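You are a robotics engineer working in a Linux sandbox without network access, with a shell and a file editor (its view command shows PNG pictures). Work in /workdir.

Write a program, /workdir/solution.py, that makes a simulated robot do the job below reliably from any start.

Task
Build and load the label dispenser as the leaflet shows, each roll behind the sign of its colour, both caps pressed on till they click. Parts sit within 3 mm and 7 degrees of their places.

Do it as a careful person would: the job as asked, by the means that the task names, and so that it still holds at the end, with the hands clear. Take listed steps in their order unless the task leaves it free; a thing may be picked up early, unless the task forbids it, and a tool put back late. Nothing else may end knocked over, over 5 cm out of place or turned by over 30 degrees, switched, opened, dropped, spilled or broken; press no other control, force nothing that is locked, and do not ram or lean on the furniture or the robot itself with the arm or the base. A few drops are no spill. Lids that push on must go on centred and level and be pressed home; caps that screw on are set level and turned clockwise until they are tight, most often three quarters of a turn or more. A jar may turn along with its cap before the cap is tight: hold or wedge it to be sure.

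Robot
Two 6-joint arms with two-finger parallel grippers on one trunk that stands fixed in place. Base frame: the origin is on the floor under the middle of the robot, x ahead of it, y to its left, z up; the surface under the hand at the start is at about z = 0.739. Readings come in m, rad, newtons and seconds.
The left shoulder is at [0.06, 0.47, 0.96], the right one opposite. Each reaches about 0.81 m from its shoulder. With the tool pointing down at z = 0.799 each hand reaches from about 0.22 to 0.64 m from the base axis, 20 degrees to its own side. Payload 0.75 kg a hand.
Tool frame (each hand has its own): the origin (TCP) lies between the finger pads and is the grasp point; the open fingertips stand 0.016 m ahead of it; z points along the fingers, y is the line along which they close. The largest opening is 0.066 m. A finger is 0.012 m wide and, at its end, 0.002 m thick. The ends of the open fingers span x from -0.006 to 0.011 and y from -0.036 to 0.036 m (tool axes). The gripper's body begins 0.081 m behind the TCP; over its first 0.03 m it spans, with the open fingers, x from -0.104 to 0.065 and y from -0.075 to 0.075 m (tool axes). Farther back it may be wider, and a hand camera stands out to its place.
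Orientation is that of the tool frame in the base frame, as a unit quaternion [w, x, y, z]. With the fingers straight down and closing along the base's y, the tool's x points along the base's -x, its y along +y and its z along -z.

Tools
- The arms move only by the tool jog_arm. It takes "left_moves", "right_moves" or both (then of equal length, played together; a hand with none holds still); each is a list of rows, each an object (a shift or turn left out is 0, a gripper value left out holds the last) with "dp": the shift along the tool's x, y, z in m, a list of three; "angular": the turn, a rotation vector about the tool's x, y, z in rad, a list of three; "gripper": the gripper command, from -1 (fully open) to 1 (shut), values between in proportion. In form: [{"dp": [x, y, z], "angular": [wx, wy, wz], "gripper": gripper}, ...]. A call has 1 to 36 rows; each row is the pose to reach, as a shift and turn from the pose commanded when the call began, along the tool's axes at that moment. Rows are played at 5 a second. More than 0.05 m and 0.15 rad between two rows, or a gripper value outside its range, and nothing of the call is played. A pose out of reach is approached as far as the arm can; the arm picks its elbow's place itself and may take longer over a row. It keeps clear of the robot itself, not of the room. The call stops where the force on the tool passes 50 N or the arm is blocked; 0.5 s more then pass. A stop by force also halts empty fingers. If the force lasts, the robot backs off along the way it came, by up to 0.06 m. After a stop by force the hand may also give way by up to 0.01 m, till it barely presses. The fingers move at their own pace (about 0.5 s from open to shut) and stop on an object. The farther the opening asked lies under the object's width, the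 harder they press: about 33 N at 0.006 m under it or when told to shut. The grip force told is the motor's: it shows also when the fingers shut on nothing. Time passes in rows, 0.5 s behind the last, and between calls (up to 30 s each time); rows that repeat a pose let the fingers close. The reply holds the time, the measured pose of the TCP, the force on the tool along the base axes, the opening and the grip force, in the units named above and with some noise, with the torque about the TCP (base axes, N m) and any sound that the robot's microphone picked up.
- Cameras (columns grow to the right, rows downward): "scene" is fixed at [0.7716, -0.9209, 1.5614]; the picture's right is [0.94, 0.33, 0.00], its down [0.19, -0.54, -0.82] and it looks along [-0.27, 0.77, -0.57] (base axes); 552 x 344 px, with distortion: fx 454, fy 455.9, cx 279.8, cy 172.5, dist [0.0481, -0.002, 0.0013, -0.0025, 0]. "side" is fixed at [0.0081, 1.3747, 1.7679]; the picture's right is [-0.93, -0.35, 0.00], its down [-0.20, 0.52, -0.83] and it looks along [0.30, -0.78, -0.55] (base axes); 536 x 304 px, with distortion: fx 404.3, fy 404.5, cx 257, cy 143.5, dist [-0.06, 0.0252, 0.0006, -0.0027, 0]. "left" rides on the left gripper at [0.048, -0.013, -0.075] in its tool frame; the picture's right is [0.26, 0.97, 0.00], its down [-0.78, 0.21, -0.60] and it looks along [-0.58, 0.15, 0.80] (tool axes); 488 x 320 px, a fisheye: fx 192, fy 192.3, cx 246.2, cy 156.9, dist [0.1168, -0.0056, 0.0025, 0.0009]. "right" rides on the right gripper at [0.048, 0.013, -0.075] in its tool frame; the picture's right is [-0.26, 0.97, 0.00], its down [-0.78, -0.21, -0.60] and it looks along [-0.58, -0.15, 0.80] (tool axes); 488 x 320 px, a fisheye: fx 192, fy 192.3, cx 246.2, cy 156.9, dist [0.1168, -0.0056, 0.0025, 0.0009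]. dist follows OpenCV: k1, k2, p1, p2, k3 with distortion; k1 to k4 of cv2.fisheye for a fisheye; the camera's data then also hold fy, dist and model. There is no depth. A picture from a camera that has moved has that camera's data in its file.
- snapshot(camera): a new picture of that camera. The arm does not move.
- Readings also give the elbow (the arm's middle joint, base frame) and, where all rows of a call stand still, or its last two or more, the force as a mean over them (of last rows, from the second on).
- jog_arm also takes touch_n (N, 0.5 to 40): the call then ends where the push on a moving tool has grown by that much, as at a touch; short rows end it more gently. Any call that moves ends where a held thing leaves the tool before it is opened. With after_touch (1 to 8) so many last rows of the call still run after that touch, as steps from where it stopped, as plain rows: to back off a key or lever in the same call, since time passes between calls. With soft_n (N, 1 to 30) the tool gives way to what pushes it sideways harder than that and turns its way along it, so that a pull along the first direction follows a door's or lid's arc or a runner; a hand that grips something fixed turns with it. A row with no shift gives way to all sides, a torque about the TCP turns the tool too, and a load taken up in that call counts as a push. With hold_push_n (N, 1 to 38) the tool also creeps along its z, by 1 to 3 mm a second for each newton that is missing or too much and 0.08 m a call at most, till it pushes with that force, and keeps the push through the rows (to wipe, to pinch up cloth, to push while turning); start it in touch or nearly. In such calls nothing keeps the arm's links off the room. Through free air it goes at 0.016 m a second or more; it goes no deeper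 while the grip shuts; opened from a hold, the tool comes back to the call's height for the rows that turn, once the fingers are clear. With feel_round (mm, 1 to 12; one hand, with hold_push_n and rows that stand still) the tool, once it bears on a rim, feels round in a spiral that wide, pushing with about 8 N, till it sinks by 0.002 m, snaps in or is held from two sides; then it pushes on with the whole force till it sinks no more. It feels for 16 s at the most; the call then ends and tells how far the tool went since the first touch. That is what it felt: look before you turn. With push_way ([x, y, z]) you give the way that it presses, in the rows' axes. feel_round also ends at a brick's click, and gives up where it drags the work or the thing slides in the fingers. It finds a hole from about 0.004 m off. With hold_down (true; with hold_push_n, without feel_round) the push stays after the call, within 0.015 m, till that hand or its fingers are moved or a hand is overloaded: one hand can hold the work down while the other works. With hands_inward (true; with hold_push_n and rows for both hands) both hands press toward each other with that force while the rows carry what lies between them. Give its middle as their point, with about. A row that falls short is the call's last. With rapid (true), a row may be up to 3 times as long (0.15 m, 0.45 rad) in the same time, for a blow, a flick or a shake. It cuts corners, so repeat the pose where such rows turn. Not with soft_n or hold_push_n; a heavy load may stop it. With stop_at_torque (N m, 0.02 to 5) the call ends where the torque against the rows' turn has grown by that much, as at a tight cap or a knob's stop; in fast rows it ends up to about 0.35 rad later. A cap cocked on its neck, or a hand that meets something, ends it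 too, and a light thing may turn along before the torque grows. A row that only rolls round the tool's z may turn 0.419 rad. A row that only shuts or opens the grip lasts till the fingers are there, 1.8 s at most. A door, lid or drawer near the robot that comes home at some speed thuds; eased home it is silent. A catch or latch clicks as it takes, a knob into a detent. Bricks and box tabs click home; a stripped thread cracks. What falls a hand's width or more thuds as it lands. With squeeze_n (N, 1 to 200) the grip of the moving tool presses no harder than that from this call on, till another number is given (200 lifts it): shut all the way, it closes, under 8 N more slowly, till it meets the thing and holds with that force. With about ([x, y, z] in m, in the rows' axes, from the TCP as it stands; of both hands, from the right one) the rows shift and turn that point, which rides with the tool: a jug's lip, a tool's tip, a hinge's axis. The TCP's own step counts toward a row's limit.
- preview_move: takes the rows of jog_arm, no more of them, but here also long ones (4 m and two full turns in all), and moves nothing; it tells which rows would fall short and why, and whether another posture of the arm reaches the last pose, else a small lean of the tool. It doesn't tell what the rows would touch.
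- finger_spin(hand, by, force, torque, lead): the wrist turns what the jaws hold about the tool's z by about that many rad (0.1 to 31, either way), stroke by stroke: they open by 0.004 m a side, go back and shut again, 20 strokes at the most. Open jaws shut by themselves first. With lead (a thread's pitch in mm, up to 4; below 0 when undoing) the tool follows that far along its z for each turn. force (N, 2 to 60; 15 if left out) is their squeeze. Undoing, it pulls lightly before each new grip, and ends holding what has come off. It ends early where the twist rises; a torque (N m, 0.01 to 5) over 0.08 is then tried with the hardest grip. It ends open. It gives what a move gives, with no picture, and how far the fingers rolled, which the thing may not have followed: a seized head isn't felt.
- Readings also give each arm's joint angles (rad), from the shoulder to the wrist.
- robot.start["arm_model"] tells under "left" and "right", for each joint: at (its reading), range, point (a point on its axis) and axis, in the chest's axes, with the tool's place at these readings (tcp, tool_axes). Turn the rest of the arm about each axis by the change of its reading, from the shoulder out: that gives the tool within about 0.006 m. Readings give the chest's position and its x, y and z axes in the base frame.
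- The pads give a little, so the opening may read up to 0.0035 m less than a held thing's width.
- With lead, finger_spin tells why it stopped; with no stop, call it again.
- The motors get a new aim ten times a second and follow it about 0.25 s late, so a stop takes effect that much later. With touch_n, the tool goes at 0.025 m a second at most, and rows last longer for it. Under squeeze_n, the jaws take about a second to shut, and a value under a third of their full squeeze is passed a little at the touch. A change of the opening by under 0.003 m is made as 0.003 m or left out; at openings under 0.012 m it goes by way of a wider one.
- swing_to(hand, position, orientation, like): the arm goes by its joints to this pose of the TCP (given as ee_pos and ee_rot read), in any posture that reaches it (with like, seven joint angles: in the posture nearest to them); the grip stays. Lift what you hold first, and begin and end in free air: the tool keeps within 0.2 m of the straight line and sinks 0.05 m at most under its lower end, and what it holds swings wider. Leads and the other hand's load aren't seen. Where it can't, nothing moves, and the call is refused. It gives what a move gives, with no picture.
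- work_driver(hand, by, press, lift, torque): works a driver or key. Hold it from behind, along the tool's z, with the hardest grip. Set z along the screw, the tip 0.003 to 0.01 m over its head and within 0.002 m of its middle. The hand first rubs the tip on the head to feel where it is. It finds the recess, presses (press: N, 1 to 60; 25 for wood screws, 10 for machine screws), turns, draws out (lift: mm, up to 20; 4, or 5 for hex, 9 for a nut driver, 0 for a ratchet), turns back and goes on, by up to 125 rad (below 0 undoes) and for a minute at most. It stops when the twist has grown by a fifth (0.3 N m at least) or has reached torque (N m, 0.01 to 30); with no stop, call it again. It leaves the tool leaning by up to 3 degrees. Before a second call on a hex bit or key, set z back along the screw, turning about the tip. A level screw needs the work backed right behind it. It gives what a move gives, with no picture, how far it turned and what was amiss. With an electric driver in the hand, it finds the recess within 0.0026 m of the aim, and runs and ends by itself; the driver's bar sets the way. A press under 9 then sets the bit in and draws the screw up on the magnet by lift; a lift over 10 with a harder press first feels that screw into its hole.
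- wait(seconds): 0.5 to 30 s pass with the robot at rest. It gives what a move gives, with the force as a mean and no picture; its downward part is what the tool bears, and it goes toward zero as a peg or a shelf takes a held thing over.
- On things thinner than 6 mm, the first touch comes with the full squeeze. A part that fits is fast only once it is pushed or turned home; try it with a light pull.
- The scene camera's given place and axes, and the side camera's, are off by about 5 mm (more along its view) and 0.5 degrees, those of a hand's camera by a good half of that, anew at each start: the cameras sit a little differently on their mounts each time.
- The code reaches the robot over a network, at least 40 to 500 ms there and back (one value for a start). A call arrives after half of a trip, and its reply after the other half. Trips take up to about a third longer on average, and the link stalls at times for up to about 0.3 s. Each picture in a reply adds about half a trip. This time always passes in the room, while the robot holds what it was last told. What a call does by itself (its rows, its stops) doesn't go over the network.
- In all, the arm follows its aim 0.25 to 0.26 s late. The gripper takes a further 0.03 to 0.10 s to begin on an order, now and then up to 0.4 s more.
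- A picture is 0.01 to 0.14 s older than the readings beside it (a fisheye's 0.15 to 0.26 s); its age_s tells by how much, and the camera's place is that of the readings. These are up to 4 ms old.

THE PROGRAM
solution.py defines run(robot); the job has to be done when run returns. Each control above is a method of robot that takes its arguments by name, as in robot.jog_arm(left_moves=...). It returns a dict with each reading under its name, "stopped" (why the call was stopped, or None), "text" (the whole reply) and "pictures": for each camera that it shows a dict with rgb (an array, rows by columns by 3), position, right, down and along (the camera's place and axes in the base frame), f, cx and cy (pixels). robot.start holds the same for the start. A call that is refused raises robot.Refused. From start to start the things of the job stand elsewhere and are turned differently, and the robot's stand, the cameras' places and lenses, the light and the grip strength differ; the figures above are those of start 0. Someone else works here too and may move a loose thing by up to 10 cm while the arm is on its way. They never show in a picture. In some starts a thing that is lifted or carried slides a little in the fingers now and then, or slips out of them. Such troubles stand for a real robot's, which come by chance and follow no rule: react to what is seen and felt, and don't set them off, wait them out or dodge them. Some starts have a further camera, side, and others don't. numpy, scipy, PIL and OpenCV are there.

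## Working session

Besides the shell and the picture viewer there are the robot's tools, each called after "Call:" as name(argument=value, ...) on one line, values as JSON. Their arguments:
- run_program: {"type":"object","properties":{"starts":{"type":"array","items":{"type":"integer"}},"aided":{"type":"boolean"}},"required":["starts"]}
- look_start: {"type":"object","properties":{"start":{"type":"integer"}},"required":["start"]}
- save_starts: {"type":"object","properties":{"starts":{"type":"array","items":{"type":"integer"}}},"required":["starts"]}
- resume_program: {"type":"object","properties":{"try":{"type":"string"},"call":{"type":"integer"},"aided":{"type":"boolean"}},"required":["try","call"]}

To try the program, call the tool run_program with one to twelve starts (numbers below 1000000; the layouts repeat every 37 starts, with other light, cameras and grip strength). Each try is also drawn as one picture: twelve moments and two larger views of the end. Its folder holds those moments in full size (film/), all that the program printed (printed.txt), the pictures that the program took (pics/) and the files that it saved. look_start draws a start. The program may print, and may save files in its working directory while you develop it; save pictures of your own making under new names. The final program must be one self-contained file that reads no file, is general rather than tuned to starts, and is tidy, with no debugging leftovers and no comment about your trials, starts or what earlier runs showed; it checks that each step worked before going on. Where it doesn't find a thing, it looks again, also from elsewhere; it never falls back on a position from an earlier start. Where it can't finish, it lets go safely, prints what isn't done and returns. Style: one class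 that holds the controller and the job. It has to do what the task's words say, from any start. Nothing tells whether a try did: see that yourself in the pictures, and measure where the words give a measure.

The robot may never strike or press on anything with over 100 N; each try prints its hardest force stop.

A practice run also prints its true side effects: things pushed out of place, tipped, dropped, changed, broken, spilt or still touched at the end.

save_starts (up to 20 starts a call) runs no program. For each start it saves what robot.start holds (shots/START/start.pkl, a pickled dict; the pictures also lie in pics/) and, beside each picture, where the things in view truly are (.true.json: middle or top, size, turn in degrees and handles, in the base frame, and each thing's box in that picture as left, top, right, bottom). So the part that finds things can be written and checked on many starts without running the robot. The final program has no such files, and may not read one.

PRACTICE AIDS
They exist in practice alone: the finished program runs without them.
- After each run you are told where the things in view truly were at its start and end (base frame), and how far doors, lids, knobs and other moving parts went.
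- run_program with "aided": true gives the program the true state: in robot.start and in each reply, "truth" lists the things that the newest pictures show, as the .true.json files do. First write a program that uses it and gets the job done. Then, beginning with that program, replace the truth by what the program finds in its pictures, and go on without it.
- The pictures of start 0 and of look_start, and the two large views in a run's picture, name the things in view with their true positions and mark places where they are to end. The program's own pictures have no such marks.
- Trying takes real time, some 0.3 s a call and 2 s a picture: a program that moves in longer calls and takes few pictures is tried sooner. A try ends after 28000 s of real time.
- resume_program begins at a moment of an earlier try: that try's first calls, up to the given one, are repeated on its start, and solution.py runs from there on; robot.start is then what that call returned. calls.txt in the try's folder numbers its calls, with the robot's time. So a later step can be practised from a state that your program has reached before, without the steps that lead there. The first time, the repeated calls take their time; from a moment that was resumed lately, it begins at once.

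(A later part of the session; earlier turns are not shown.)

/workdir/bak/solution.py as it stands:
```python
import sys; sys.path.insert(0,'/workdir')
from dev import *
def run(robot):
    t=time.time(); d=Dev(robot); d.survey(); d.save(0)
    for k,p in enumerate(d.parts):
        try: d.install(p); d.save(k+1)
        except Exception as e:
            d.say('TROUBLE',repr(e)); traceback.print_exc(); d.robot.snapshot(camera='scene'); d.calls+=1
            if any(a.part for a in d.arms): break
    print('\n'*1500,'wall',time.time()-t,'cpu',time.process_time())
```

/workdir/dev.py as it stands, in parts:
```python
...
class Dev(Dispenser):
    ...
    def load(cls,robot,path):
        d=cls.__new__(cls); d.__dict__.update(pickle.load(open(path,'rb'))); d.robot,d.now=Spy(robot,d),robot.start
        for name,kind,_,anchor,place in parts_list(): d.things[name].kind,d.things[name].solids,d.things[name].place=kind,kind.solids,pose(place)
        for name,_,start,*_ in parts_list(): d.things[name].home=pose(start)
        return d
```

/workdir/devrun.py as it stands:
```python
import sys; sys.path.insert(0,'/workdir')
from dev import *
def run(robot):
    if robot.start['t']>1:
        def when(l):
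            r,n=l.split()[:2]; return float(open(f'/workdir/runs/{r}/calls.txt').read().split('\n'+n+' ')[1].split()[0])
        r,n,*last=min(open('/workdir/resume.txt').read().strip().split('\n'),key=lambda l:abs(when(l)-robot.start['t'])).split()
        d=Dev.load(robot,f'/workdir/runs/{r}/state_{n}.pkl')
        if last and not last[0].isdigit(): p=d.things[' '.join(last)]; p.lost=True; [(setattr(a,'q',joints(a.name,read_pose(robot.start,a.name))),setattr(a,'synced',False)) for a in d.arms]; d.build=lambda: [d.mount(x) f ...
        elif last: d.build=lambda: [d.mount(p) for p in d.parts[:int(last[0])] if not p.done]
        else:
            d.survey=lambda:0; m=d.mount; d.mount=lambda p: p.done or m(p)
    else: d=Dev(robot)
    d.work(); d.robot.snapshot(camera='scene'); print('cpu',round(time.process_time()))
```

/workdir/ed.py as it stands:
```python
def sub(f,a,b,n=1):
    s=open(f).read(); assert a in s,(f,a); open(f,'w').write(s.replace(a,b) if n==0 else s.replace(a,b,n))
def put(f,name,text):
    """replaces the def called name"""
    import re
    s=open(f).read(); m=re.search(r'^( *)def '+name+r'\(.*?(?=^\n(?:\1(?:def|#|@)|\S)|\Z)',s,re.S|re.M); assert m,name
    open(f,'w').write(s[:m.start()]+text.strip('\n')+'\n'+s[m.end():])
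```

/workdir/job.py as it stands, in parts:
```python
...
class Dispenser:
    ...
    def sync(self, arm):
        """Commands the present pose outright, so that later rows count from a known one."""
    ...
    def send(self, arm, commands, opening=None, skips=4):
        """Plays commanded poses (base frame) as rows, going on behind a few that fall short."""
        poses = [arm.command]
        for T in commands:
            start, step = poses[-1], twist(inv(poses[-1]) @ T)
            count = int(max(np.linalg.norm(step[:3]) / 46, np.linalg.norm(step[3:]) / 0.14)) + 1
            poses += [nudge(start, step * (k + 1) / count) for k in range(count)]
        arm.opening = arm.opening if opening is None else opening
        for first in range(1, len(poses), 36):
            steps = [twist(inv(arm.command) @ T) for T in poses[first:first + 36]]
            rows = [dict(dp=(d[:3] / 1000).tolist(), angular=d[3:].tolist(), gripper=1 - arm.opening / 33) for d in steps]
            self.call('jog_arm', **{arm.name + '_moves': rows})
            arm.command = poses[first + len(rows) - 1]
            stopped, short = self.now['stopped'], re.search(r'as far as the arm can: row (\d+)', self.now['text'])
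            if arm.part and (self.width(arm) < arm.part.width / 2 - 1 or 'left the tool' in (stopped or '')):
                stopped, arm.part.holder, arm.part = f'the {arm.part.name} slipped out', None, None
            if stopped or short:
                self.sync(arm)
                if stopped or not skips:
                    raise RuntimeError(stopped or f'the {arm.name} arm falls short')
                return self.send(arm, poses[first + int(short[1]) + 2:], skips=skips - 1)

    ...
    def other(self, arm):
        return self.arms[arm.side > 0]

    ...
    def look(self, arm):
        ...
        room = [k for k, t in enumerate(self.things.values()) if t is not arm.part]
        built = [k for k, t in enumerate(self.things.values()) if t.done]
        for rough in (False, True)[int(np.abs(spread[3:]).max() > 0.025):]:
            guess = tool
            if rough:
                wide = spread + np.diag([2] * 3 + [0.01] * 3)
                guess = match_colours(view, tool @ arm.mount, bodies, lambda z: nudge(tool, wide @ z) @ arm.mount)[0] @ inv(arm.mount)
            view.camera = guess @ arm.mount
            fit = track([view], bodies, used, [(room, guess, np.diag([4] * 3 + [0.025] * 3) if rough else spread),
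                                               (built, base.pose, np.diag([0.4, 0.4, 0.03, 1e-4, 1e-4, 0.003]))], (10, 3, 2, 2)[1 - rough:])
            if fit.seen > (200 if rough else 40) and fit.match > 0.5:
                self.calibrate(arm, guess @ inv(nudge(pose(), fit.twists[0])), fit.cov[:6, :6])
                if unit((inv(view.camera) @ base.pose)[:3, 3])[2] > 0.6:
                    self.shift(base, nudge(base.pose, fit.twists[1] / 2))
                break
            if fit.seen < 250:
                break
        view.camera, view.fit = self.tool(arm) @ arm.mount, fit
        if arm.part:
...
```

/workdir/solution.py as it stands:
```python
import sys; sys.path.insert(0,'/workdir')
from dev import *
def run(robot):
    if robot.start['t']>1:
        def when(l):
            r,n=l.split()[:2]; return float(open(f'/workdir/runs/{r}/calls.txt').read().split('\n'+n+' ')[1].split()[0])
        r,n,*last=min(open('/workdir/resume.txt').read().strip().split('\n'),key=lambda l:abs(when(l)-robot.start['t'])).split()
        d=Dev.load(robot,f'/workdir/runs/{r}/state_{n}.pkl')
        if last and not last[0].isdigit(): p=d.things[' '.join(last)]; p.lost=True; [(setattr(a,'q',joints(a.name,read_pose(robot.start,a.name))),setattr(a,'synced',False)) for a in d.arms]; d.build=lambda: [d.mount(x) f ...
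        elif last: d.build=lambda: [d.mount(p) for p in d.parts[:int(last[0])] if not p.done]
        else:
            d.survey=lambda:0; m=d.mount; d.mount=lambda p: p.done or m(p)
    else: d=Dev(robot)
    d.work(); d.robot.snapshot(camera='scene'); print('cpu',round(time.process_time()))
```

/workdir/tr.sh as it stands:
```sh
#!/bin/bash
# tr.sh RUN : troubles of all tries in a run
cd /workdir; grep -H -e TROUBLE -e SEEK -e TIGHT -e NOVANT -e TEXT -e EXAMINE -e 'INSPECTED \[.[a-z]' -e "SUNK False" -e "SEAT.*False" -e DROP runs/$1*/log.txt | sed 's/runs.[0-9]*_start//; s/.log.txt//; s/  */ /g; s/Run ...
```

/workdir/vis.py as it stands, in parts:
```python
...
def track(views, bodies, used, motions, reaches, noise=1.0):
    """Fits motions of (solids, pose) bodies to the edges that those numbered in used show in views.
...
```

```bash
cd /workdir && grep -e SYNC -e STOPPED runs/041_start2110/log.txt | cut -c1-110; OMP_NUM_THREADS=1 python3 - <<'EOF'
import pickle,glob
from dev import *
for run,k in (('041_start2110',1),('041_start2101',0),('033_start1001',0)):
    fs=sorted(glob.glob(f'runs/{run}/state_*.pkl'),key=lambda f:int(f.split('_')[-1][:-4]))
    print(run,' '.join(f"{f.split('_')[-1][:-4]}:{(pickle.load(open(f,'rb'))['arms'][k].learnt[0,:3]*1e3).round().astype(int).tolist()}".replace(' ','') for f in fs[:34:2]))
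EOF
```

```text
1 SYNC left True q [0.76 0.32 1.39 0.   1.45 0.75] wrist [ 383.  163. 1194.] tcp [385. 162. 994.] other [ 450.
3 SYNC right True q [0.47 0.29 1.42 0.   1.45 0.46] wrist [ 449. -274. 1198.] tcp [ 451. -273.  999.] other [2
174 STOPPED stopped in row 12 (left hand): the held thing left the tool; the commanded pose is now the measure
175 SYNC left True q [ 0.71  0.24  2.14  0.24  0.68 -1.14] wrist [ 316.  252. 1026.] tcp [314. 214. 830.] othe
041_start2110 18:[0,0,0] 43:[0,0,1] 77:[0,0,0] 108:[0,0,0] 140:[0,-1,1] 179:[0,0,1] 209:[0,-1,3] 242:[1,-2,5] 280:[4,-8,13] 333:[3,-9,20] 379:[5,-5,19] 415:[4,-9,20] 468:[4,-13,20] 537:[5,-16,20] 575:[6,-14,20] 612:[5,-13,20] 657:[5,-15,20]
041_start2101 18:[0,0,1] 43:[0,0,-1] 77:[0,-1,0] 116:[0,-1,0] 150:[0,-4,2] 181:[0,-3,1] 213:[1,-3,1] 249:[0,-4,2] 285:[0,-4,0] 324:[0,-2,0] 365:[0,-1,1] 387:[0,-1,2] 422:[0,-1,0] 459:[0,-2,-1] 487:[0,-1,0] 517:[-3,-3,2] 542:[-3,-4,4]
033_start1001 18:[1,0,0] 44:[0,0,-1] 78:[0,-1,0] 117:[1,-2,1] 154:[0,-1,-2] 188:[1,-1,0] 218:[0,-2,0] 251:[0,-3,3] 277:[-1,-2,1] 307:[0,-2,1] 328:[-1,-1,0] 372:[-1,-2,0] 415:[-2,-2,0] 448:[-2,-2,1] 486:[0,-5,3] 517:[-1,-4,2] 536:[-1,-3,1]
```

```bash
cd /workdir && python3 - <<'EOF'
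from ed import *
sub('job.py','''            if stopped or short:
                self.sync(arm)
''','''            if stopped or short:
                self.sync(arm)
                self.other(arm).synced &= not stopped
''')
EOF
ls runs/041_start2110/state_1[4-7]*; n=$(ls runs/041_start2110/state_1[4-7]?.pkl | sed 's/.*_//; s/.pkl//' | awk '$1<174' | sort -n | tail -1); echo "041_start2110 $n 10" > resume.txt; cat resume.txt
```

```text
runs/041_start2110/state_140.pkl
runs/041_start2110/state_164.pkl
runs/041_start2110/state_179.pkl
041_start2110 164 10
```

Call:
resume_program(try="041_start2110", call=164, aided=true)

```text
start 2110: the program ran to its end; ended at 969 s after 237 calls; force stops 0; side effects: none; picture: runs/042_start2110/film.png
truly, at the start (base frame, m): divider plate middle [0.486, 0.271, 0.774], turned -95.0 degrees; divider plate middle [0.482, 0.226, 0.774], turned -95.0 degrees; divider plate middle [0.478, 0.181, 0.774], turned -95.0 degrees; divider plate middle [0.474, 0.136, 0.774], turned -95.0 degrees; roller middle [0.308, 0.218, 0.763], turned -95.0 degrees; roller middle [0.364, 0.213, 0.763], turned -95.0 degrees; sticker roll middle [0.445, -0.321, 0.781], turned -95.0 degrees; lane sign middle [0.333, -0.386, 0.764], turned -95.0 degrees; sticker roll middle [0.437, -0.405, 0.781], turned -95.0 degrees; lane sign middle [0.346, -0.237, 0.764], turned -95.0 degrees; sticker roll middle [0.452, -0.236, 0.781], turned -95.0 degrees; lane sign middle [0.34, -0.311, 0.764], turned -95.0 degrees; guide bar middle [0.278, -0.04, 0.761], turned -95.0 degrees; push cap middle [0.266, -0.24, 0.756], turned -95.0 degrees; push cap middle [0.26, -0.31, 0.756], turned -95.0 degrees; dispenser kit board middle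 [0.383, -0.049, 0.749], turned -95.0 degrees
truly, at the end (base frame, m): divider plate middle [0.454, 0.035, 0.78], turned -95.0 degrees; divider plate middle [0.449, -0.025, 0.78], turned -95.0 degrees; divider plate middle [0.444, -0.085, 0.78], turned -95.0 degrees; divider plate middle [0.439, -0.144, 0.78], turned 85.0 degrees; roller middle [0.473, -0.058, 0.798], turned -95.0 degrees; roller middle [0.42, -0.052, 0.798], turned -95.0 degrees; sticker roll middle [0.445, -0.321, 0.782], turned -95.0 degrees; lane sign middle [0.333, -0.386, 0.764], turned -95.0 degrees; sticker roll middle [0.447, -0.055, 0.829], turned -95.0 degrees; lane sign middle [0.346, -0.237, 0.764], turned -95.0 degrees; sticker roll middle [0.452, -0.236, 0.782], turned -95.0 degrees; lane sign middle [0.34, -0.311, 0.764], turned -95.0 degrees; guide bar middle [0.359, -0.047, 0.781], turned -95.0 degrees; push cap middle [0.368, 0.051, 0.796], turned -164.0 degrees; push cap middle [0.35, -0.145, 0.796], turned -80.0 degrees
Not done: red roll, green roll, red sign, yellow sign, green sign.
cpu 61
```

```bash
cd /workdir && grep -e SYNC -e STOPPED -e "LOWER" runs/042_start2110/log.txt | cut -c1-120; OMP_NUM_THREADS=1 python3 - <<'EOF'
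import pickle,glob
from dev import *
for run,k in (('042_start2110',1),):
    fs=sorted(glob.glob(f'runs/{run}/state_*.pkl'),key=lambda f:int(f.split('_')[-1][:-4]))
    print(run,' '.join(f"{f.split('_')[-1][:-4]}:{(pickle.load(open(f,'rb'))['arms'][k].learnt[0,:3]*1e3).round().astype(int).tolist()}".replace(' ','') for f in fs[:34:2]))
EOF
```

```text
173 STOPPED stopped in row 12 (left hand): the held thing left the tool; the commanded pose is now the measured one
174 SYNC left True q [ 0.71  0.24  2.14  0.24  0.68 -1.13] wrist [ 316.  252. 1025.] tcp [314. 215. 829.] other [ 284. -
188 SYNC right True q [ 0.14 -0.38  2.21 -0.05  1.34  0.11] wrist [ 290. -439. 1188.] tcp [ 288. -449.  989.] other [471
200   LOWER 15:(-0.2 0.8 13.3 F2) 11:(-0.3 0.9 6.8 F2) 7:(-0.0 1.1 6.0 F-6)  3 5 0]
238   LOWER 15:(-0.3 0.1 13.3 F3) 11:(-0.6 -0.1 10.5 F2) 7:(-0.2 -0.5 7.0 F2) 6:(0.4 -1.3 7.3 F3)  -6 -5 0]
273   LOWER 20:(-0.2 -0.2 20.4 F3) 16:(-0.2 -0.4 16.3 F1) 12:(-0.1 0.8 14.0 F2) 9:(-0.1 -0.6 9.3 F2) 6:(-0.9 -0.3 5.7 F2
308   LOWER 8:(0.1 -0.8 7.2 F3) 4:(0.6 -0.4 5.5 F3) 1:(0.0 -0.6 1.4 F5) -0:(0.1 -0.3 1.4 F3)  0 -0 -3]
349   LOWER 7:(0.2 0.0 7.6 F4) 4:(-0.3 0.1 4.1 F4) 1:(-0.3 -0.0 1.2 F6) 0:(-0.3 -0.0 1.2 F7)  -1 -1 -0]
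388   LOWER 15:(0.2 -0.6 13.2 F4) 11:(1.9 1.7 12.3 F1) 8:(0.8 -1.0 5.2 F2) 4:(-0.0 -1.4 2.6 F-2)  -5 2 -1]
042_start2110 164:[0,0,1] 186:[0,-1,1] 223:[0,0,1] 256:[0,0,0] 292:[0,-1,1] 336:[-1,0,2] 375:[0,-1,1]
```

```bash
cd /workdir && mkdir -p bak/r042 && cp vis.py kin.py kit.py job.py dev.py devrun.py bak/r042/ && cp devrun.py solution.py
```

```text
(no output)
```

Call:
run_program(starts=[2113,2114,2115,2116,2117,2118,2119,2120,2121,2122,2123,2124], aided=true)

```text
start 2113: the program ran to its end; ended at 1532 s after 629 calls; force stops 0; side effects: none; picture: runs/043_start2113/film.png
truly, at the start (base frame, m): divider plate middle [0.596, 0.218, 0.772], turned -93.0 degrees; divider plate middle [0.593, 0.173, 0.772], turned -93.0 degrees; divider plate middle [0.591, 0.128, 0.772], turned -93.0 degrees; divider plate middle [0.588, 0.083, 0.772], turned -93.0 degrees; roller middle [0.419, 0.161, 0.761], turned -93.0 degrees; roller middle [0.475, 0.158, 0.761], turned -93.0 degrees; sticker roll middle [0.571, -0.374, 0.779], turned -93.0 degrees; lane sign middle [0.461, -0.443, 0.762], turned -93.0 degrees; sticker roll middle [0.566, -0.459, 0.779], turned -93.0 degrees; lane sign middle [0.47, -0.293, 0.762], turned -93.0 degrees; sticker roll middle [0.576, -0.289, 0.779], turned -93.0 degrees; lane sign middle [0.466, -0.368, 0.762], turned -93.0 degrees; guide bar middle [0.397, -0.098, 0.759], turned -93.0 degrees; push cap middle [0.39, -0.298, 0.754], turned -93.0 degrees; push cap middle [0.378, -0.357, 0.754], turned 11.0 degrees; dispenser kit board middle [0.502, -0.104, 0.747], turned -93.0 degrees
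truly, at the end (base frame, m): divider plate middle [0.571, -0.018, 0.778], turned 87.0 degrees; divider plate middle [0.568, -0.078, 0.778], turned 86.0 degrees; divider plate middle [0.564, -0.137, 0.778], turned 87.0 degrees; divider plate middle [0.561, -0.197, 0.778], turned 87.0 degrees; roller middle [0.593, -0.111, 0.796], turned -93.0 degrees; roller middle [0.539, -0.106, 0.796], turned -93.0 degrees; sticker roll middle [0.569, -0.049, 0.826], turned -93.0 degrees; lane sign middle [0.482, -0.043, 0.793], turned -94.0 degrees; sticker roll middle [0.566, -0.108, 0.826], turned -93.0 degrees; lane sign middle [0.479, -0.103, 0.793], turned -93.0 degrees; sticker roll middle [0.562, -0.168, 0.826], turned -93.0 degrees; lane sign middle [0.476, -0.163, 0.793], turned -93.0 degrees; guide bar middle [0.479, -0.103, 0.779], turned -93.0 degrees; push cap middle [0.484, -0.005, 0.794], turned -168.0 degrees; push cap middle [0.472, -0.2, 0.794], turned 133.0 degrees
The dispenser is built and loaded.
cpu 210

start 2114: the program ran to its end; ended at 1416 s after 559 calls; force stops 0; side effects: none; picture: runs/043_start2114/film.png
truly, at the start (base frame, m): divider plate middle [0.467, 0.318, 0.786], turned -89.0 degrees; divider plate middle [0.467, 0.273, 0.786], turned -89.0 degrees; divider plate middle [0.468, 0.228, 0.786], turned -89.0 degrees; divider plate middle [0.469, 0.183, 0.786], turned -89.0 degrees; roller middle [0.295, 0.247, 0.774], turned -89.0 degrees; roller middle [0.351, 0.248, 0.774], turned -89.0 degrees; sticker roll middle [0.488, -0.275, 0.793], turned -89.0 degrees; lane sign middle [0.384, -0.352, 0.776], turned -89.0 degrees; sticker roll middle [0.49, -0.36, 0.793], turned -89.0 degrees; lane sign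 middle [0.382, -0.202, 0.776], turned -89.0 degrees; sticker roll middle [0.486, -0.19, 0.793], turned -89.0 degrees; lane sign middle [0.383, -0.277, 0.776], turned -89.0 degrees; guide bar middle [0.293, -0.013, 0.772], turned -89.0 degrees; push cap middle [0.292, -0.193, 0.767], turned -99.0 degrees; push cap middle [0.303, -0.283, 0.767], turned -89.0 degrees; dispenser kit board middle [0.398, -0.011, 0.76], turned -89.0 degrees
truly, at the end (base frame, m): divider plate middle [0.46, 0.08, 0.792], turned -89.0 degrees; divider plate middle [0.462, 0.02, 0.792], turned -89.0 degrees; divider plate middle [0.463, -0.04, 0.792], turned -89.0 degrees; divider plate middle [0.464, -0.1, 0.792], turned 91.0 degrees; roller middle [0.489, -0.008, 0.809], turned -89.0 degrees; roller middle [0.435, -0.01, 0.809], turned -89.0 degrees; sticker roll middle [0.461, 0.049, 0.84], turned -89.0 degrees; lane sign middle [0.373, 0.048, 0.807], turned -89.0 degrees; sticker roll middle [0.462, -0.009, 0.84], turned -89.0 degrees; lane sign middle [0.375, -0.012, 0.807], turned -89.0 degrees; sticker roll middle [0.463, -0.07, 0.84], turned -89.0 degrees; lane sign middle [0.376, -0.071, 0.807], turned -89.0 degrees; guide bar middle [0.374, -0.011, 0.792], turned -89.0 degrees; push cap middle [0.372, 0.086, 0.807], turned -146.0 degrees; push cap middle [0.376, -0.11, 0.807], turned -44.0 degrees; red t-shirt middle [0.659, 0.502, 0.783], its own corners (two of the hem, then the upper outer ends) [[0.592, 0.507, 0.752], [0.653, 0.502, 0.752], [0.695, 0.413, 0.753], [0.601, 0.563, 0.751]], the middle of its top edge [0.762, 0.481, 0.752], 19% lying open
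The dispenser is built and loaded.
cpu 166

start 2115: the program ran to its end; ended at 1638 s after 650 calls; force stops 0; side effects: none; picture: runs/043_start2115/film.png
truly, at the start (base frame, m): divider plate middle [0.609, 0.342, 0.789], turned -90.0 degrees; divider plate middle [0.608, 0.297, 0.789], turned -90.0 degrees; divider plate middle [0.608, 0.252, 0.789], turned -90.0 degrees; divider plate middle [0.608, 0.207, 0.789], turned -90.0 degrees; roller middle [0.435, 0.275, 0.778], turned -90.0 degrees; roller middle [0.491, 0.275, 0.778], turned -90.0 degrees; sticker roll middle [0.615, -0.251, 0.796], turned -90.0 degrees; lane sign middle [0.509, -0.325, 0.779], turned -90.0 degrees; sticker roll middle [0.614, -0.336, 0.796], turned -90.0 degrees; lane sign middle [0.51, -0.175, 0.779], turned -90.0 degrees; sticker roll middle [0.615, -0.166, 0.796], turned -90.0 degrees; lane sign middle [0.51, -0.25, 0.779], turned -90.0 degrees; guide bar middle [0.426, 0.015, 0.776], turned -90.0 degrees; push cap middle [0.43, -0.185, 0.771], turned -90.0 degrees; push cap middle [0.43, -0.255, 0.771], turned -90.0 degrees; dispenser kit board middle [0.531, 0.015, 0.764], turned -90.0 degrees
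truly, at the end (base frame, m): divider plate middle [0.596, 0.104, 0.795], turned -90.0 degrees; divider plate middle [0.596, 0.044, 0.795], turned -90.0 degrees; divider plate middle [0.596, -0.016, 0.795], turned 90.0 degrees; divider plate middle [0.595, -0.076, 0.795], turned 90.0 degrees; roller middle [0.622, 0.014, 0.813], turned -90.0 degrees; roller middle [0.569, 0.013, 0.813], turned -90.0 degrees; sticker roll middle [0.596, 0.075, 0.843], turned -90.0 degrees; lane sign middle [0.507, 0.075, 0.81], turned -90.0 degrees; sticker roll middle [0.596, 0.015, 0.843], turned -90.0 degrees; lane sign middle [0.507, 0.015, 0.81], turned -90.0 degrees; sticker roll middle [0.596, -0.045, 0.843], turned -90.0 degrees; lane sign middle [0.506, -0.046, 0.81], turned -90.0 degrees; guide bar middle [0.507, 0.014, 0.796], turned -90.0 degrees; push cap middle [0.508, 0.113, 0.811], turned 13.0 degrees; push cap middle [0.507, -0.083, 0.811], turned 61.0 degrees
The dispenser is built and loaded.
cpu 179

start 2116: the program ran to its end; ended at 1369 s after 585 calls; force stops 0; side effects: none; picture: runs/043_start2116/film.png
truly, at the start (base frame, m): divider plate middle [0.518, 0.362, 0.784], turned -87.0 degrees; divider plate middle [0.521, 0.317, 0.784], turned -87.0 degrees; divider plate middle [0.523, 0.272, 0.784], turned -87.0 degrees; divider plate middle [0.525, 0.227, 0.784], turned -87.0 degrees; roller middle [0.349, 0.286, 0.772], turned -87.0 degrees; roller middle [0.405, 0.289, 0.772], turned -87.0 degrees; sticker roll middle [0.558, -0.229, 0.791], turned -87.0 degrees; lane sign middle [0.457, -0.309, 0.774], turned -87.0 degrees; sticker roll middle [0.562, -0.314, 0.791], turned -87.0 degrees; lane sign middle [0.449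, -0.159, 0.774], turned -87.0 degrees; sticker roll middle [0.554, -0.144, 0.791], turned -87.0 degrees; lane sign middle [0.453, -0.234, 0.774], turned -87.0 degrees; guide bar middle [0.355, 0.026, 0.77], turned -87.0 degrees; push cap middle [0.37, -0.173, 0.765], turned -87.0 degrees; push cap middle [0.374, -0.243, 0.765], turned -87.0 degrees; dispenser kit board middle [0.46, 0.031, 0.758], turned -87.0 degrees
truly, at the end (base frame, m): divider plate middle [0.519, 0.124, 0.79], turned -87.0 degrees; divider plate middle [0.522, 0.065, 0.79], turned -87.0 degrees; divider plate middle [0.525, 0.004, 0.79], turned -87.0 degrees; divider plate middle [0.528, -0.055, 0.79], turned 93.0 degrees; roller middle [0.55, 0.036, 0.807], turned -87.0 degrees; roller middle [0.497, 0.032, 0.807], turned -87.0 degrees; sticker roll middle [0.521, 0.096, 0.838], turned -87.0 degrees; lane sign middle [0.434, 0.09, 0.805], turned -87.0 degrees; sticker roll middle [0.524, 0.035, 0.838], turned -87.0 degrees; lane sign middle [0.437, 0.031, 0.805], turned -87.0 degrees; sticker roll middle [0.526, -0.026, 0.838], turned -87.0 degrees; lane sign middle [0.439, -0.029, 0.805], turned -87.0 degrees; guide bar middle [0.437, 0.031, 0.79], turned -87.0 degrees; push cap middle [0.431, 0.128, 0.805], turned -134.0 degrees; push cap middle [0.441, -0.068, 0.805], turned -42.0 degrees
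The dispenser is built and loaded.
cpu 167

start 2117: the program ran to its end; ended at 1390 s after 543 calls; force stops 0; side effects: none; picture: runs/043_start2117/film.png
truly, at the start (base frame, m): divider plate middle [0.481, 0.305, 0.773], turned -92.0 degrees; divider plate middle [0.48, 0.26, 0.773], turned -92.0 degrees; divider plate middle [0.478, 0.215, 0.773], turned -92.0 degrees; divider plate middle [0.477, 0.17, 0.773], turned -92.0 degrees; roller middle [0.306, 0.243, 0.761], turned -92.0 degrees; roller middle [0.362, 0.242, 0.761], turned -92.0 degrees; sticker roll middle [0.472, -0.287, 0.78], turned -92.0 degrees; lane sign middle [0.364, -0.359, 0.763], turned -92.0 degrees; sticker roll middle [0.469, -0.372, 0.78], turned -92.0 degrees; lane sign middle [0.369, -0.209, 0.763], turned -92.0 degrees; sticker roll middle [0.475, -0.202, 0.78], turned -92.0 degrees; lane sign middle [0.367, -0.284, 0.763], turned -92.0 degrees; guide bar middle [0.291, -0.016, 0.759], turned -92.0 degrees; push cap middle [0.289, -0.216, 0.754], turned -92.0 degrees; push cap middle [0.287, -0.286, 0.754], turned -92.0 degrees; dispenser base middle [0.436, -0.021, 0.77], turned -92.0 degrees
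truly, at the end (base frame, m): divider plate middle [0.463, 0.068, 0.779], turned -92.0 degrees; divider plate middle [0.461, 0.008, 0.779], turned -92.0 degrees; divider plate middle [0.459, -0.052, 0.779], turned -92.0 degrees; divider plate middle [0.457, -0.112, 0.779], turned 88.0 degrees; roller middle [0.487, -0.024, 0.796], turned -92.0 degrees; roller middle [0.433, -0.02, 0.796], turned -92.0 degrees; sticker roll middle [0.462, 0.039, 0.827], turned -92.0 degrees; lane sign middle [0.373, 0.042, 0.794], turned -92.0 degrees; sticker roll middle [0.46, -0.021, 0.827], turned -92.0 degrees; lane sign middle [0.371, -0.019, 0.794], turned -92.0 degrees; sticker roll middle [0.458, -0.083, 0.827], turned -92.0 degrees; lane sign middle [0.37, -0.079, 0.794], turned -92.0 degrees; guide bar middle [0.371, -0.019, 0.779], turned -92.0 degrees; push cap middle [0.375, 0.079, 0.795], turned 43.0 degrees; push cap middle [0.368, -0.117, 0.795], turned -63.0 degrees
The dispenser is built and loaded.
cpu 149

start 2118: the program ran to its end; ended at 1587 s after 595 calls; force stops 0; side effects: none; picture: runs/043_start2118/film.png
truly, at the start (base frame, m): divider plate middle [0.513, 0.353, 0.785], turned -91.0 degrees; divider plate middle [0.512, 0.308, 0.785], turned -91.0 degrees; divider plate middle [0.511, 0.263, 0.785], turned -91.0 degrees; divider plate middle [0.511, 0.218, 0.785], turned -91.0 degrees; roller middle [0.339, 0.288, 0.774], turned -91.0 degrees; roller middle [0.395, 0.287, 0.774], turned -91.0 degrees; sticker roll middle [0.514, -0.24, 0.793], turned -91.0 degrees; lane sign middle [0.408, -0.313, 0.775], turned -91.0 degrees; sticker roll middle [0.514, -0.344, 0.793], turned -91.0 degrees; lane sign middle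 [0.411, -0.163, 0.775], turned -91.0 degrees; sticker roll middle [0.516, -0.155, 0.793], turned -91.0 degrees; lane sign middle [0.409, -0.238, 0.775], turned -91.0 degrees; guide bar middle [0.328, 0.028, 0.772], turned -91.0 degrees; push cap middle [0.33, -0.172, 0.767], turned -91.0 degrees; push cap middle [0.329, -0.242, 0.767], turned -91.0 degrees; dispenser kit board middle [0.433, 0.027, 0.76], turned -91.0 degrees
truly, at the end (base frame, m): divider plate middle [0.498, 0.116, 0.791], turned -91.0 degrees; divider plate middle [0.498, 0.056, 0.791], turned -91.0 degrees; divider plate middle [0.497, -0.005, 0.791], turned -91.0 degrees; divider plate middle [0.496, -0.064, 0.791], turned 89.0 degrees; roller middle [0.524, 0.027, 0.809], turned -91.0 degrees; roller middle [0.471, 0.026, 0.809], turned -91.0 degrees; sticker roll middle [0.498, 0.088, 0.839], turned -91.0 degrees; lane sign middle [0.41, 0.087, 0.806], turned -91.0 degrees; sticker roll middle [0.497, 0.026, 0.839], turned -91.0 degrees; lane sign middle [0.409, 0.028, 0.806], turned -91.0 degrees; sticker roll middle [0.497, -0.034, 0.839], turned -91.0 degrees; lane sign middle [0.409, -0.032, 0.806], turned -91.0 degrees; guide bar middle [0.41, 0.028, 0.792], turned -91.0 degrees; push cap middle [0.411, 0.125, 0.807], turned 76.0 degrees; push cap middle [0.408, -0.071, 0.807], turned -92.0 degrees
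The dispenser is built and loaded.
cpu 191

start 2119: the program ran to its end; ended at 1295 s after 578 calls; force stops 0; side effects: none; picture: runs/043_start2119/film.png
truly, at the start (base frame, m): divider plate middle [0.548, 0.328, 0.787], turned -97.0 degrees; divider plate middle [0.542, 0.283, 0.787], turned -97.0 degrees; divider plate middle [0.537, 0.239, 0.787], turned -97.0 degrees; divider plate middle [0.532, 0.194, 0.787], turned -97.0 degrees; roller middle [0.368, 0.281, 0.775], turned -97.0 degrees; roller middle [0.424, 0.275, 0.775], turned -97.0 degrees; sticker roll middle [0.489, -0.262, 0.794], turned -97.0 degrees; lane sign middle [0.376, -0.324, 0.777], turned -97.0 degrees; sticker roll middle [0.479, -0.346, 0.794], turned -97.0 degrees; lane sign middle [0.393, -0.175, 0.777], turned -97.0 degrees; sticker roll middle [0.499, -0.177, 0.794], turned -97.0 degrees; lane sign middle [0.385, -0.249, 0.777], turned -97.0 degrees; guide bar middle [0.331, 0.024, 0.773], turned -97.0 degrees; push cap middle [0.313, -0.176, 0.768], turned -97.0 degrees; push cap middle [0.305, -0.245, 0.768], turned -97.0 degrees; dispenser base middle [0.475, 0.007, 0.784], turned -97.0 degrees
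truly, at the end (base frame, m): divider plate middle [0.509, 0.094, 0.793], turned -96.0 degrees; divider plate middle [0.502, 0.034, 0.793], turned -96.0 degrees; divider plate middle [0.495, -0.026, 0.793], turned -96.0 degrees; divider plate middle [0.489, -0.085, 0.793], turned 83.0 degrees; roller middle [0.525, 0.002, 0.81], turned -96.0 degrees; roller middle [0.472, 0.008, 0.81], turned -96.0 degrees; sticker roll middle [0.506, 0.065, 0.841], turned -96.0 degrees; lane sign middle [0.419, 0.074, 0.808], turned -97.0 degrees; sticker roll middle [0.499, 0.005, 0.841], turned -96.0 degrees; lane sign middle [0.412, 0.015, 0.808], turned -97.0 degrees; sticker roll middle [0.492, -0.056, 0.841], turned -96.0 degrees; lane sign middle [0.406, -0.044, 0.808], turned -97.0 degrees; guide bar middle [0.412, 0.015, 0.793], turned -97.0 degrees; push cap middle [0.423, 0.112, 0.808], turned -127.0 degrees; push cap middle [0.4, -0.083, 0.808], turned -81.0 degrees
The dispenser is built and loaded.
cpu 161

start 2120: the program ran to its end; ended at 1437 s after 599 calls; force stops 0; side effects: none; picture: runs/043_start2120/film.png
truly, at the start (base frame, m): divider plate middle [0.52, 0.289, 0.775], turned -91.0 degrees; divider plate middle [0.52, 0.244, 0.775], turned -91.0 degrees; divider plate middle [0.519, 0.199, 0.775], turned -91.0 degrees; divider plate middle [0.518, 0.154, 0.775], turned -91.0 degrees; roller middle [0.346, 0.224, 0.763], turned -91.0 degrees; roller middle [0.402, 0.223, 0.763], turned -91.0 degrees; sticker roll middle [0.522, -0.304, 0.782], turned -91.0 degrees; lane sign middle [0.415, -0.377, 0.765], turned -91.0 degrees; sticker roll middle [0.52, -0.389, 0.782], turned -91.0 degrees; lane sign middle [0.418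, -0.227, 0.765], turned -91.0 degrees; sticker roll middle [0.523, -0.219, 0.782], turned -91.0 degrees; lane sign middle [0.417, -0.302, 0.765], turned -91.0 degrees; guide bar middle [0.335, -0.036, 0.761], turned -91.0 degrees; push cap middle [0.338, -0.236, 0.756], turned -91.0 degrees; push cap middle [0.336, -0.306, 0.756], turned -91.0 degrees; dispenser base middle [0.48, -0.038, 0.772], turned -91.0 degrees
truly, at the end (base frame, m): divider plate middle [0.505, 0.051, 0.781], turned -91.0 degrees; divider plate middle [0.505, -0.009, 0.781], turned -91.0 degrees; divider plate middle [0.504, -0.069, 0.781], turned 89.0 degrees; divider plate middle [0.503, -0.128, 0.781], turned 89.0 degrees; roller middle [0.531, -0.039, 0.798], turned -91.0 degrees; roller middle [0.478, -0.04, 0.798], turned -91.0 degrees; sticker roll middle [0.505, 0.021, 0.829], turned -91.0 degrees; lane sign middle [0.418, 0.023, 0.796], turned -91.0 degrees; sticker roll middle [0.504, -0.039, 0.829], turned -91.0 degrees; lane sign middle [0.417, -0.037, 0.796], turned -91.0 degrees; sticker roll middle [0.504, -0.1, 0.829], turned -91.0 degrees; lane sign middle [0.417, -0.097, 0.796], turned -91.0 degrees; guide bar middle [0.417, -0.037, 0.781], turned -91.0 degrees; push cap middle [0.418, 0.061, 0.796], turned 93.0 degrees; push cap middle [0.415, -0.135, 0.796], turned 179.0 degrees
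The dispenser is built and loaded.
cpu 166

start 2121: the program ran to its end; ended at 1578 s after 625 calls; force stops 0; side effects: none; picture: runs/043_start2121/film.png
truly, at the start (base frame, m): divider plate middle [0.496, 0.435, 0.775], turned -83.0 degrees; divider plate middle [0.501, 0.39, 0.775], turned -83.0 degrees; divider plate middle [0.506, 0.345, 0.775], turned -83.0 degrees; divider plate middle [0.511, 0.3, 0.775], turned -83.0 degrees; roller middle [0.332, 0.347, 0.763], turned -83.0 degrees; roller middle [0.387, 0.354, 0.763], turned -83.0 degrees; sticker roll middle [0.575, -0.153, 0.782], turned -83.0 degrees; lane sign middle [0.48, -0.24, 0.765], turned -83.0 degrees; sticker roll middle [0.585, -0.237, 0.782], turned -83.0 degrees; lane sign middle [0.462, -0.091, 0.765], turned -83.0 degrees; sticker roll middle [0.565, -0.068, 0.782], turned -83.0 degrees; lane sign middle [0.471, -0.165, 0.765], turned -83.0 degrees; guide bar middle [0.355, 0.088, 0.761], turned -83.0 degrees; push cap middle [0.384, -0.11, 0.756], turned -83.0 degrees; push cap middle [0.373, -0.179, 0.756], turned 43.0 degrees; dispenser base middle [0.499, 0.105, 0.772], turned -83.0 degrees
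truly, at the end (base frame, m): divider plate middle [0.512, 0.197, 0.781], turned 97.0 degrees; divider plate middle [0.519, 0.137, 0.781], turned -83.0 degrees; divider plate middle [0.526, 0.078, 0.781], turned -83.0 degrees; divider plate middle [0.533, 0.019, 0.781], turned -83.0 degrees; roller middle [0.549, 0.111, 0.798], turned -83.0 degrees; roller middle [0.496, 0.106, 0.798], turned -83.0 degrees; sticker roll middle [0.516, 0.166, 0.829], turned -83.0 degrees; lane sign middle [0.428, 0.158, 0.796], turned -83.0 degrees; sticker roll middle [0.523, 0.109, 0.829], turned -83.0 degrees; lane sign middle [0.436, 0.098, 0.796], turned -83.0 degrees; sticker roll middle [0.53, 0.05, 0.829], turned -83.0 degrees; lane sign middle [0.442, 0.038, 0.796], turned -83.0 degrees; guide bar middle [0.435, 0.098, 0.781], turned -83.0 degrees; push cap middle [0.424, 0.195, 0.797], turned -173.0 degrees; push cap middle [0.448, 0.0, 0.797], turned 78.0 degrees; dispenser kit board middle [0.46, 0.1, 0.749], turned -83.0 degrees
The dispenser is built and loaded.
cpu 176

start 2122: the program ran to its end; ended at 1578 s after 570 calls; force stops 0; side effects: none; picture: runs/043_start2122/film.png
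truly, at the start (base frame, m): divider plate middle [0.514, 0.26, 0.787], turned -90.0 degrees; divider plate middle [0.514, 0.215, 0.787], turned -90.0 degrees; divider plate middle [0.514, 0.17, 0.787], turned -90.0 degrees; divider plate middle [0.514, 0.125, 0.787], turned -90.0 degrees; roller middle [0.341, 0.192, 0.776], turned -90.0 degrees; roller middle [0.397, 0.192, 0.776], turned -90.0 degrees; sticker roll middle [0.527, -0.332, 0.795], turned -90.0 degrees; lane sign middle [0.422, -0.408, 0.777], turned -90.0 degrees; sticker roll middle [0.527, -0.417, 0.795], turned -90.0 degrees; lane sign middle [0.421, -0.258, 0.777], turned -90.0 degrees; sticker roll middle [0.526, -0.247, 0.795], turned -90.0 degrees; lane sign middle [0.422, -0.333, 0.777], turned -90.0 degrees; guide bar middle [0.335, -0.068, 0.774], turned -90.0 degrees; push cap middle [0.321, -0.26, 0.769], turned 103.0 degrees; push cap middle [0.342, -0.338, 0.769], turned -90.0 degrees; dispenser kit board middle [0.44, -0.068, 0.762], turned -90.0 degrees
truly, at the end (base frame, m): divider plate middle [0.504, 0.023, 0.793], turned -90.0 degrees; divider plate middle [0.505, -0.038, 0.793], turned -90.0 degrees; divider plate middle [0.505, -0.097, 0.793], turned 90.0 degrees; divider plate middle [0.505, -0.157, 0.793], turned 90.0 degrees; roller middle [0.532, -0.067, 0.811], turned -90.0 degrees; roller middle [0.478, -0.069, 0.811], turned -90.0 degrees; sticker roll middle [0.505, -0.008, 0.841], turned -90.0 degrees; lane sign middle [0.416, -0.007, 0.808], turned -90.0 degrees; sticker roll middle [0.505, -0.068, 0.842], turned -90.0 degrees; lane sign middle [0.416, -0.067, 0.808], turned -90.0 degrees; sticker roll middle [0.505, -0.128, 0.842], turned -90.0 degrees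; lane sign middle [0.416, -0.128, 0.808], turned -90.0 degrees; guide bar middle [0.416, -0.067, 0.794], turned -90.0 degrees; push cap middle [0.416, 0.03, 0.809], turned -152.0 degrees; push cap middle [0.417, -0.166, 0.809], turned -93.0 degrees
The dispenser is built and loaded.
cpu 174

start 2123: the program ran to its end; ended at 1519 s after 596 calls; force stops 0; side effects: none; picture: runs/043_start2123/film.png
truly, at the start (base frame, m): divider plate middle [0.52, 0.26, 0.779], turned -95.0 degrees; divider plate middle [0.516, 0.215, 0.779], turned -95.0 degrees; divider plate middle [0.512, 0.17, 0.779], turned -95.0 degrees; divider plate middle [0.508, 0.126, 0.779], turned -95.0 degrees; roller middle [0.342, 0.207, 0.767], turned -95.0 degrees; roller middle [0.397, 0.203, 0.767], turned -95.0 degrees; sticker roll middle [0.48, -0.331, 0.786], turned -95.0 degrees; lane sign middle [0.369, -0.397, 0.769], turned -95.0 degrees; sticker roll middle [0.473, -0.416, 0.786], turned -95.0 degrees; lane sign middle [0.382, -0.248, 0.769], turned -95.0 degrees; sticker roll middle [0.487, -0.246, 0.786], turned -95.0 degrees; lane sign middle [0.375, -0.322, 0.769], turned -95.0 degrees; guide bar middle [0.313, -0.051, 0.765], turned -95.0 degrees; push cap middle [0.317, -0.256, 0.76], turned -43.0 degrees; push cap middle [0.316, -0.306, 0.76], turned -55.0 degrees; dispenser kit board middle [0.417, -0.06, 0.753], turned -95.0 degrees
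truly, at the end (base frame, m): divider plate middle [0.488, 0.024, 0.785], turned -95.0 degrees; divider plate middle [0.484, -0.036, 0.785], turned -95.0 degrees; divider plate middle [0.479, -0.095, 0.785], turned 85.0 degrees; divider plate middle [0.474, -0.155, 0.785], turned 85.0 degrees; roller middle [0.508, -0.067, 0.802], turned -95.0 degrees; roller middle [0.455, -0.063, 0.802], turned -95.0 degrees; sticker roll middle [0.486, -0.005, 0.832], turned -95.0 degrees; lane sign middle [0.399, 0.002, 0.8], turned -95.0 degrees; sticker roll middle [0.481, -0.066, 0.833], turned -95.0 degrees; lane sign middle [0.393, -0.058, 0.8], turned -95.0 degrees; sticker roll middle [0.476, -0.125, 0.833], turned -95.0 degrees; lane sign middle [0.388, -0.118, 0.8], turned -95.0 degrees; guide bar middle [0.394, -0.058, 0.785], turned -95.0 degrees; push cap middle [0.385, -0.156, 0.8], turned 72.0 degrees; push cap middle [0.402, 0.04, 0.8], turned -177.0 degrees
The dispenser is built and loaded.
cpu 187

start 2124: the program ran to its end; ended at 1439 s after 594 calls; force stops 0; side effects: none; picture: runs/043_start2124/film.png
truly, at the start (base frame, m): divider plate middle [0.491, 0.306, 0.77], turned -87.0 degrees; divider plate middle [0.493, 0.261, 0.77], turned -87.0 degrees; divider plate middle [0.495, 0.216, 0.77], turned -87.0 degrees; divider plate middle [0.497, 0.171, 0.77], turned -87.0 degrees; roller middle [0.321, 0.23, 0.758], turned -87.0 degrees; roller middle [0.377, 0.233, 0.758], turned -87.0 degrees; sticker roll middle [0.53, -0.285, 0.777], turned -87.0 degrees; lane sign middle [0.428, -0.365, 0.76], turned -87.0 degrees; sticker roll middle [0.534, -0.37, 0.777], turned -87.0 degrees; lane sign middle [0.421, -0.215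, 0.76], turned -87.0 degrees; sticker roll middle [0.525, -0.2, 0.777], turned -87.0 degrees; lane sign middle [0.425, -0.29, 0.76], turned -87.0 degrees; guide bar middle [0.327, -0.03, 0.757], turned -87.0 degrees; push cap middle [0.342, -0.229, 0.752], turned -87.0 degrees; push cap middle [0.345, -0.299, 0.752], turned -87.0 degrees; dispenser base middle [0.472, -0.023, 0.767], turned -87.0 degrees
truly, at the end (base frame, m): divider plate middle [0.491, 0.069, 0.776], turned -87.0 degrees; divider plate middle [0.494, 0.008, 0.776], turned -87.0 degrees; divider plate middle [0.497, -0.051, 0.776], turned 93.0 degrees; divider plate middle [0.5, -0.112, 0.776], turned 93.0 degrees; roller middle [0.522, -0.021, 0.793], turned -87.0 degrees; roller middle [0.469, -0.023, 0.793], turned -87.0 degrees; sticker roll middle [0.493, 0.038, 0.824], turned -87.0 degrees; lane sign middle [0.404, 0.034, 0.791], turned -88.0 degrees; sticker roll middle [0.496, -0.022, 0.824], turned -87.0 degrees; lane sign middle [0.407, -0.026, 0.791], turned -87.0 degrees; sticker roll middle [0.499, -0.083, 0.824], turned -87.0 degrees; lane sign middle [0.41, -0.086, 0.791], turned -87.0 degrees; guide bar middle [0.407, -0.026, 0.777], turned -87.0 degrees; push cap middle [0.403, 0.072, 0.792], turned 76.0 degrees; push cap middle [0.413, -0.124, 0.792], turned -27.0 degrees; red t-shirt middle [0.678, 0.496, 0.767], its own corners (two of the hem, then the upper outer ends) [[0.61, 0.499, 0.736], [0.672, 0.496, 0.736], [0.717, 0.408, 0.738], [0.618, 0.556, 0.736]], the middle of its top edge [0.782, 0.478, 0.736], 19% lying open
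The dispenser is built and loaded.
cpu 171
```

```bash
cd /workdir; W=105 ./tr.sh 043 | grep -v -e "held False" -e "loose True" | head -40; OMP_NUM_THREADS=1 E=2.0 python3 err.py 043 | grep -B1 "^  " | grep -v "^--" | sed 's/ believed-true.*//' | cut -c1-200; python3 build.py; wc -l solution.py; python3 -m pyflakes solution.py 2>&1 | head -5; grep -n -i -e "open(" -e pickle -e truth -e "start [0-9]" -e trial -e debug -e "print(" solution.py; awk 'length>135' solution.py | wc -l; head -22 solution.py
```

```text
2113:334 TEXT DISTURBED ['right cap'] 44 0.05 [-1.7 2.1 -0.1 | -0 -0 0]
2114:271 TROUBLE ('the left cap is not where it was') 
2115:352 SUNK False [-0.3 -0.9 7.3 | 2 -2 -0]
2117:349 TIGHT right -9 [ 54.4 0.3 164.4]
2118:352 TROUBLE ('the yellow roll is not where it was') 
2118:366 TEXT stopped in row 8 (right hand): the held thing left the tool; the commanded pose is now the 
2118:367 TROUBLE ('the yellow roll slipped out') 
2118:375 TIGHT right -9 [ 88.8 -368.8 123. ]
2119:201 SEAT far roller False 74 0.83 [0.4 -2.2 -0.0 | 0 0 1] 74 0.84 [0.9 -0.8 -1.1 | 8 -0 -2]
2121:256 TEXT DISTURBED ['right cap'] 40 0.07 [-3.3 0.4 0.0 | -0 -0 0]
2121:557 EXAMINE
2122:291 TROUBLE ('the left cap is not where it was') 
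2123:300 TROUBLE ('the left cap is not where it was') 
2123:306 TEXT DISTURBED ['right cap'] 33 0.00 [0.0 0.0 0.0 | 0 0 0]
043_start2113 base [ 0.4  1.  -0.1]
  far roller [ 1.2 -1.9  0.4][-1.  -0.4 -0.4]
043_start2118 base [-0.1 -0.  -0.1]
  far roller [1.  1.7 0.4][-0.7 -0.3 -0.3]  red roll [ 0.1  2.4 -0.1][-0.9 -0.6 -0. ]
043_start2120 base [ 0.6 -0.   0.1]
  near roller [-1.  -2.  -0.6][-0.3  0.9  0.5]
043_start2121 base [ 0.7 -0.1  0.1]
  near roller [-1.9  1.5 -0.6][ 0.2 -0.3  0.5]
1631 solution.py
python3.13: No module named pyflakes
510:        trials = X + rng.normal(size=(7, *X.shape)) * (rng.random((7, *X.shape)) < 0.7) * steps * scale
511:        trials[0] = X
512:        scores = rate(np.concatenate(trials), points).reshape(7, -1)
514:        X, scores = trials[scores.argmax(0), range(len(X))][order], scores.max(0)[order]
1621:        print('Not done: ' + ', '.join(missing) + '.' if missing else 'The dispenser is built and loaded.')
1627:            print(f'Given up: {setback}.')
1
"""Builds and loads the label dispenser in the leaflet's order: dividers, rollers, guide bar, caps, rolls, signs.

The kit is known by its shapes and colours. The fixed cameras find its board. The hands' cameras fit the shapes to
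what they see, which tells where the tools, the base and the parts truly are. One hand takes a part and, where reach
asks for it, passes it to the other. The idle hand watches while the part is set down, and both look at how it sits.
A part that was moved, has slid or has fallen is sought anew.
"""
import re
from functools import lru_cache
from itertools import product
from types import SimpleNamespace as NS

import cv2
import numpy as np
from scipy.linalg import block_diag
from scipy.spatial.transform import Rotation


# ---------------------------------------------------------------- geometry (mm, rad)
def pose(p=(0, 0, 0), w=(0, 0, 0)):
    """A 4x4 transform from a shift and a rotation vector."""
    T = np.eye(4)
```

```bash
cd /workdir && sed -i 's/\btrials\b/moved/g' vis.py && python3 build.py && python3 - <<'EOF'
import ast,re
s=open('solution.py').read(); t=ast.parse(s)
names=[n.name for n in ast.walk(t) if isinstance(n,ast.FunctionDef)]+[x.id for n in t.body if isinstance(n,ast.Assign) for tg in n.targets for x in ast.walk(tg) if isinstance(x,ast.Name)]
print('unused:',[n for n in names if len(re.findall(r'\b'+n+r'\b',s))<2])
for f in ast.walk(t):
    if isinstance(f,ast.FunctionDef):
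        st={x.id for x in ast.walk(f) if isinstance(x,ast.Name) and isinstance(x.ctx,ast.Store)}|{a.arg for a in f.args.args}
        ld={x.id for x in ast.walk(f) if isinstance(x,ast.Name) and isinstance(x.ctx,ast.Load)}
        if st-ld-{'_','self'}: print(f.name,st-ld-{'_','self'})
print([l for l in s.split('\n') if len(l)>135])
EOF
sed -n 508,515p solution.py; cd /tmp && python3 -c "import runpy; print('run' in runpy.run_path('/workdir/solution.py'))"; md5sum /workdir/solution.py; mkdir -p /workdir/bak/r044 && cd /workdir && cp vis.py kin.py kit.py job.py dev.py devrun.py solution.py bak/r044/
```

```text
unused: ['run', '__init__']
['                                               (built, base.pose, np.diag([0.4, 0.4, 0.03, 1e-4, 1e-4, 0.003]))], (10, 3, 2, 2)[1 - rough:])']
    X = seeds[np.argsort(-rate(seeds, points[:30]))[:600]]
    for scale in np.geomspace(1.5, 0.2, 12):
        moved = X + rng.normal(size=(7, *X.shape)) * (rng.random((7, *X.shape)) < 0.7) * steps * scale
        moved[0] = X
        scores = rate(np.concatenate(moved), points).reshape(7, -1)
        order = np.argsort(-scores.max(0))[:max(2 * len(X) // 3, 60)]
        X, scores = moved[scores.argmax(0), range(len(X))][order], scores.max(0)[order]
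    found = []
True
0ef693a882a8e9a1b79b4c3e8fcc5c02  /workdir/solution.py
```

```bash
cd /workdir && python3 - <<'EOF'
from ed import *
sub('job.py','''            fit = track([view], bodies, used, [(room, guess, np.diag([4] * 3 + [0.025] * 3) if rough else spread),
                                               (built, base.pose, np.diag([0.4, 0.4, 0.03, 1e-4, 1e-4, 0.003]))], (10, 3, 2, 2)[1 - rough:])
''','''            groups = [(room, guess, np.diag([4] * 3 + [0.025] * 3) if rough else spread),
                      (built, base.pose, np.diag([0.4, 0.4, 0.03, 1e-4, 1e-4, 0.003]))]
            fit = track([view], bodies, used, groups, (10, 3, 2, 2)[1 - rough:])
''')
EOF
python3 build.py && python3 -c "import solution" && cp job.py solution.py bak/r044/ && md5sum solution.py && ls runs/043_start2124 | grep -v -e view -e state
```

```text
4ad30237ba63e3b284fba5ea4517bb53  solution.py
calls.txt
film
film.png
log.txt
pics
printed.txt
solution.py
truth.pkl
```

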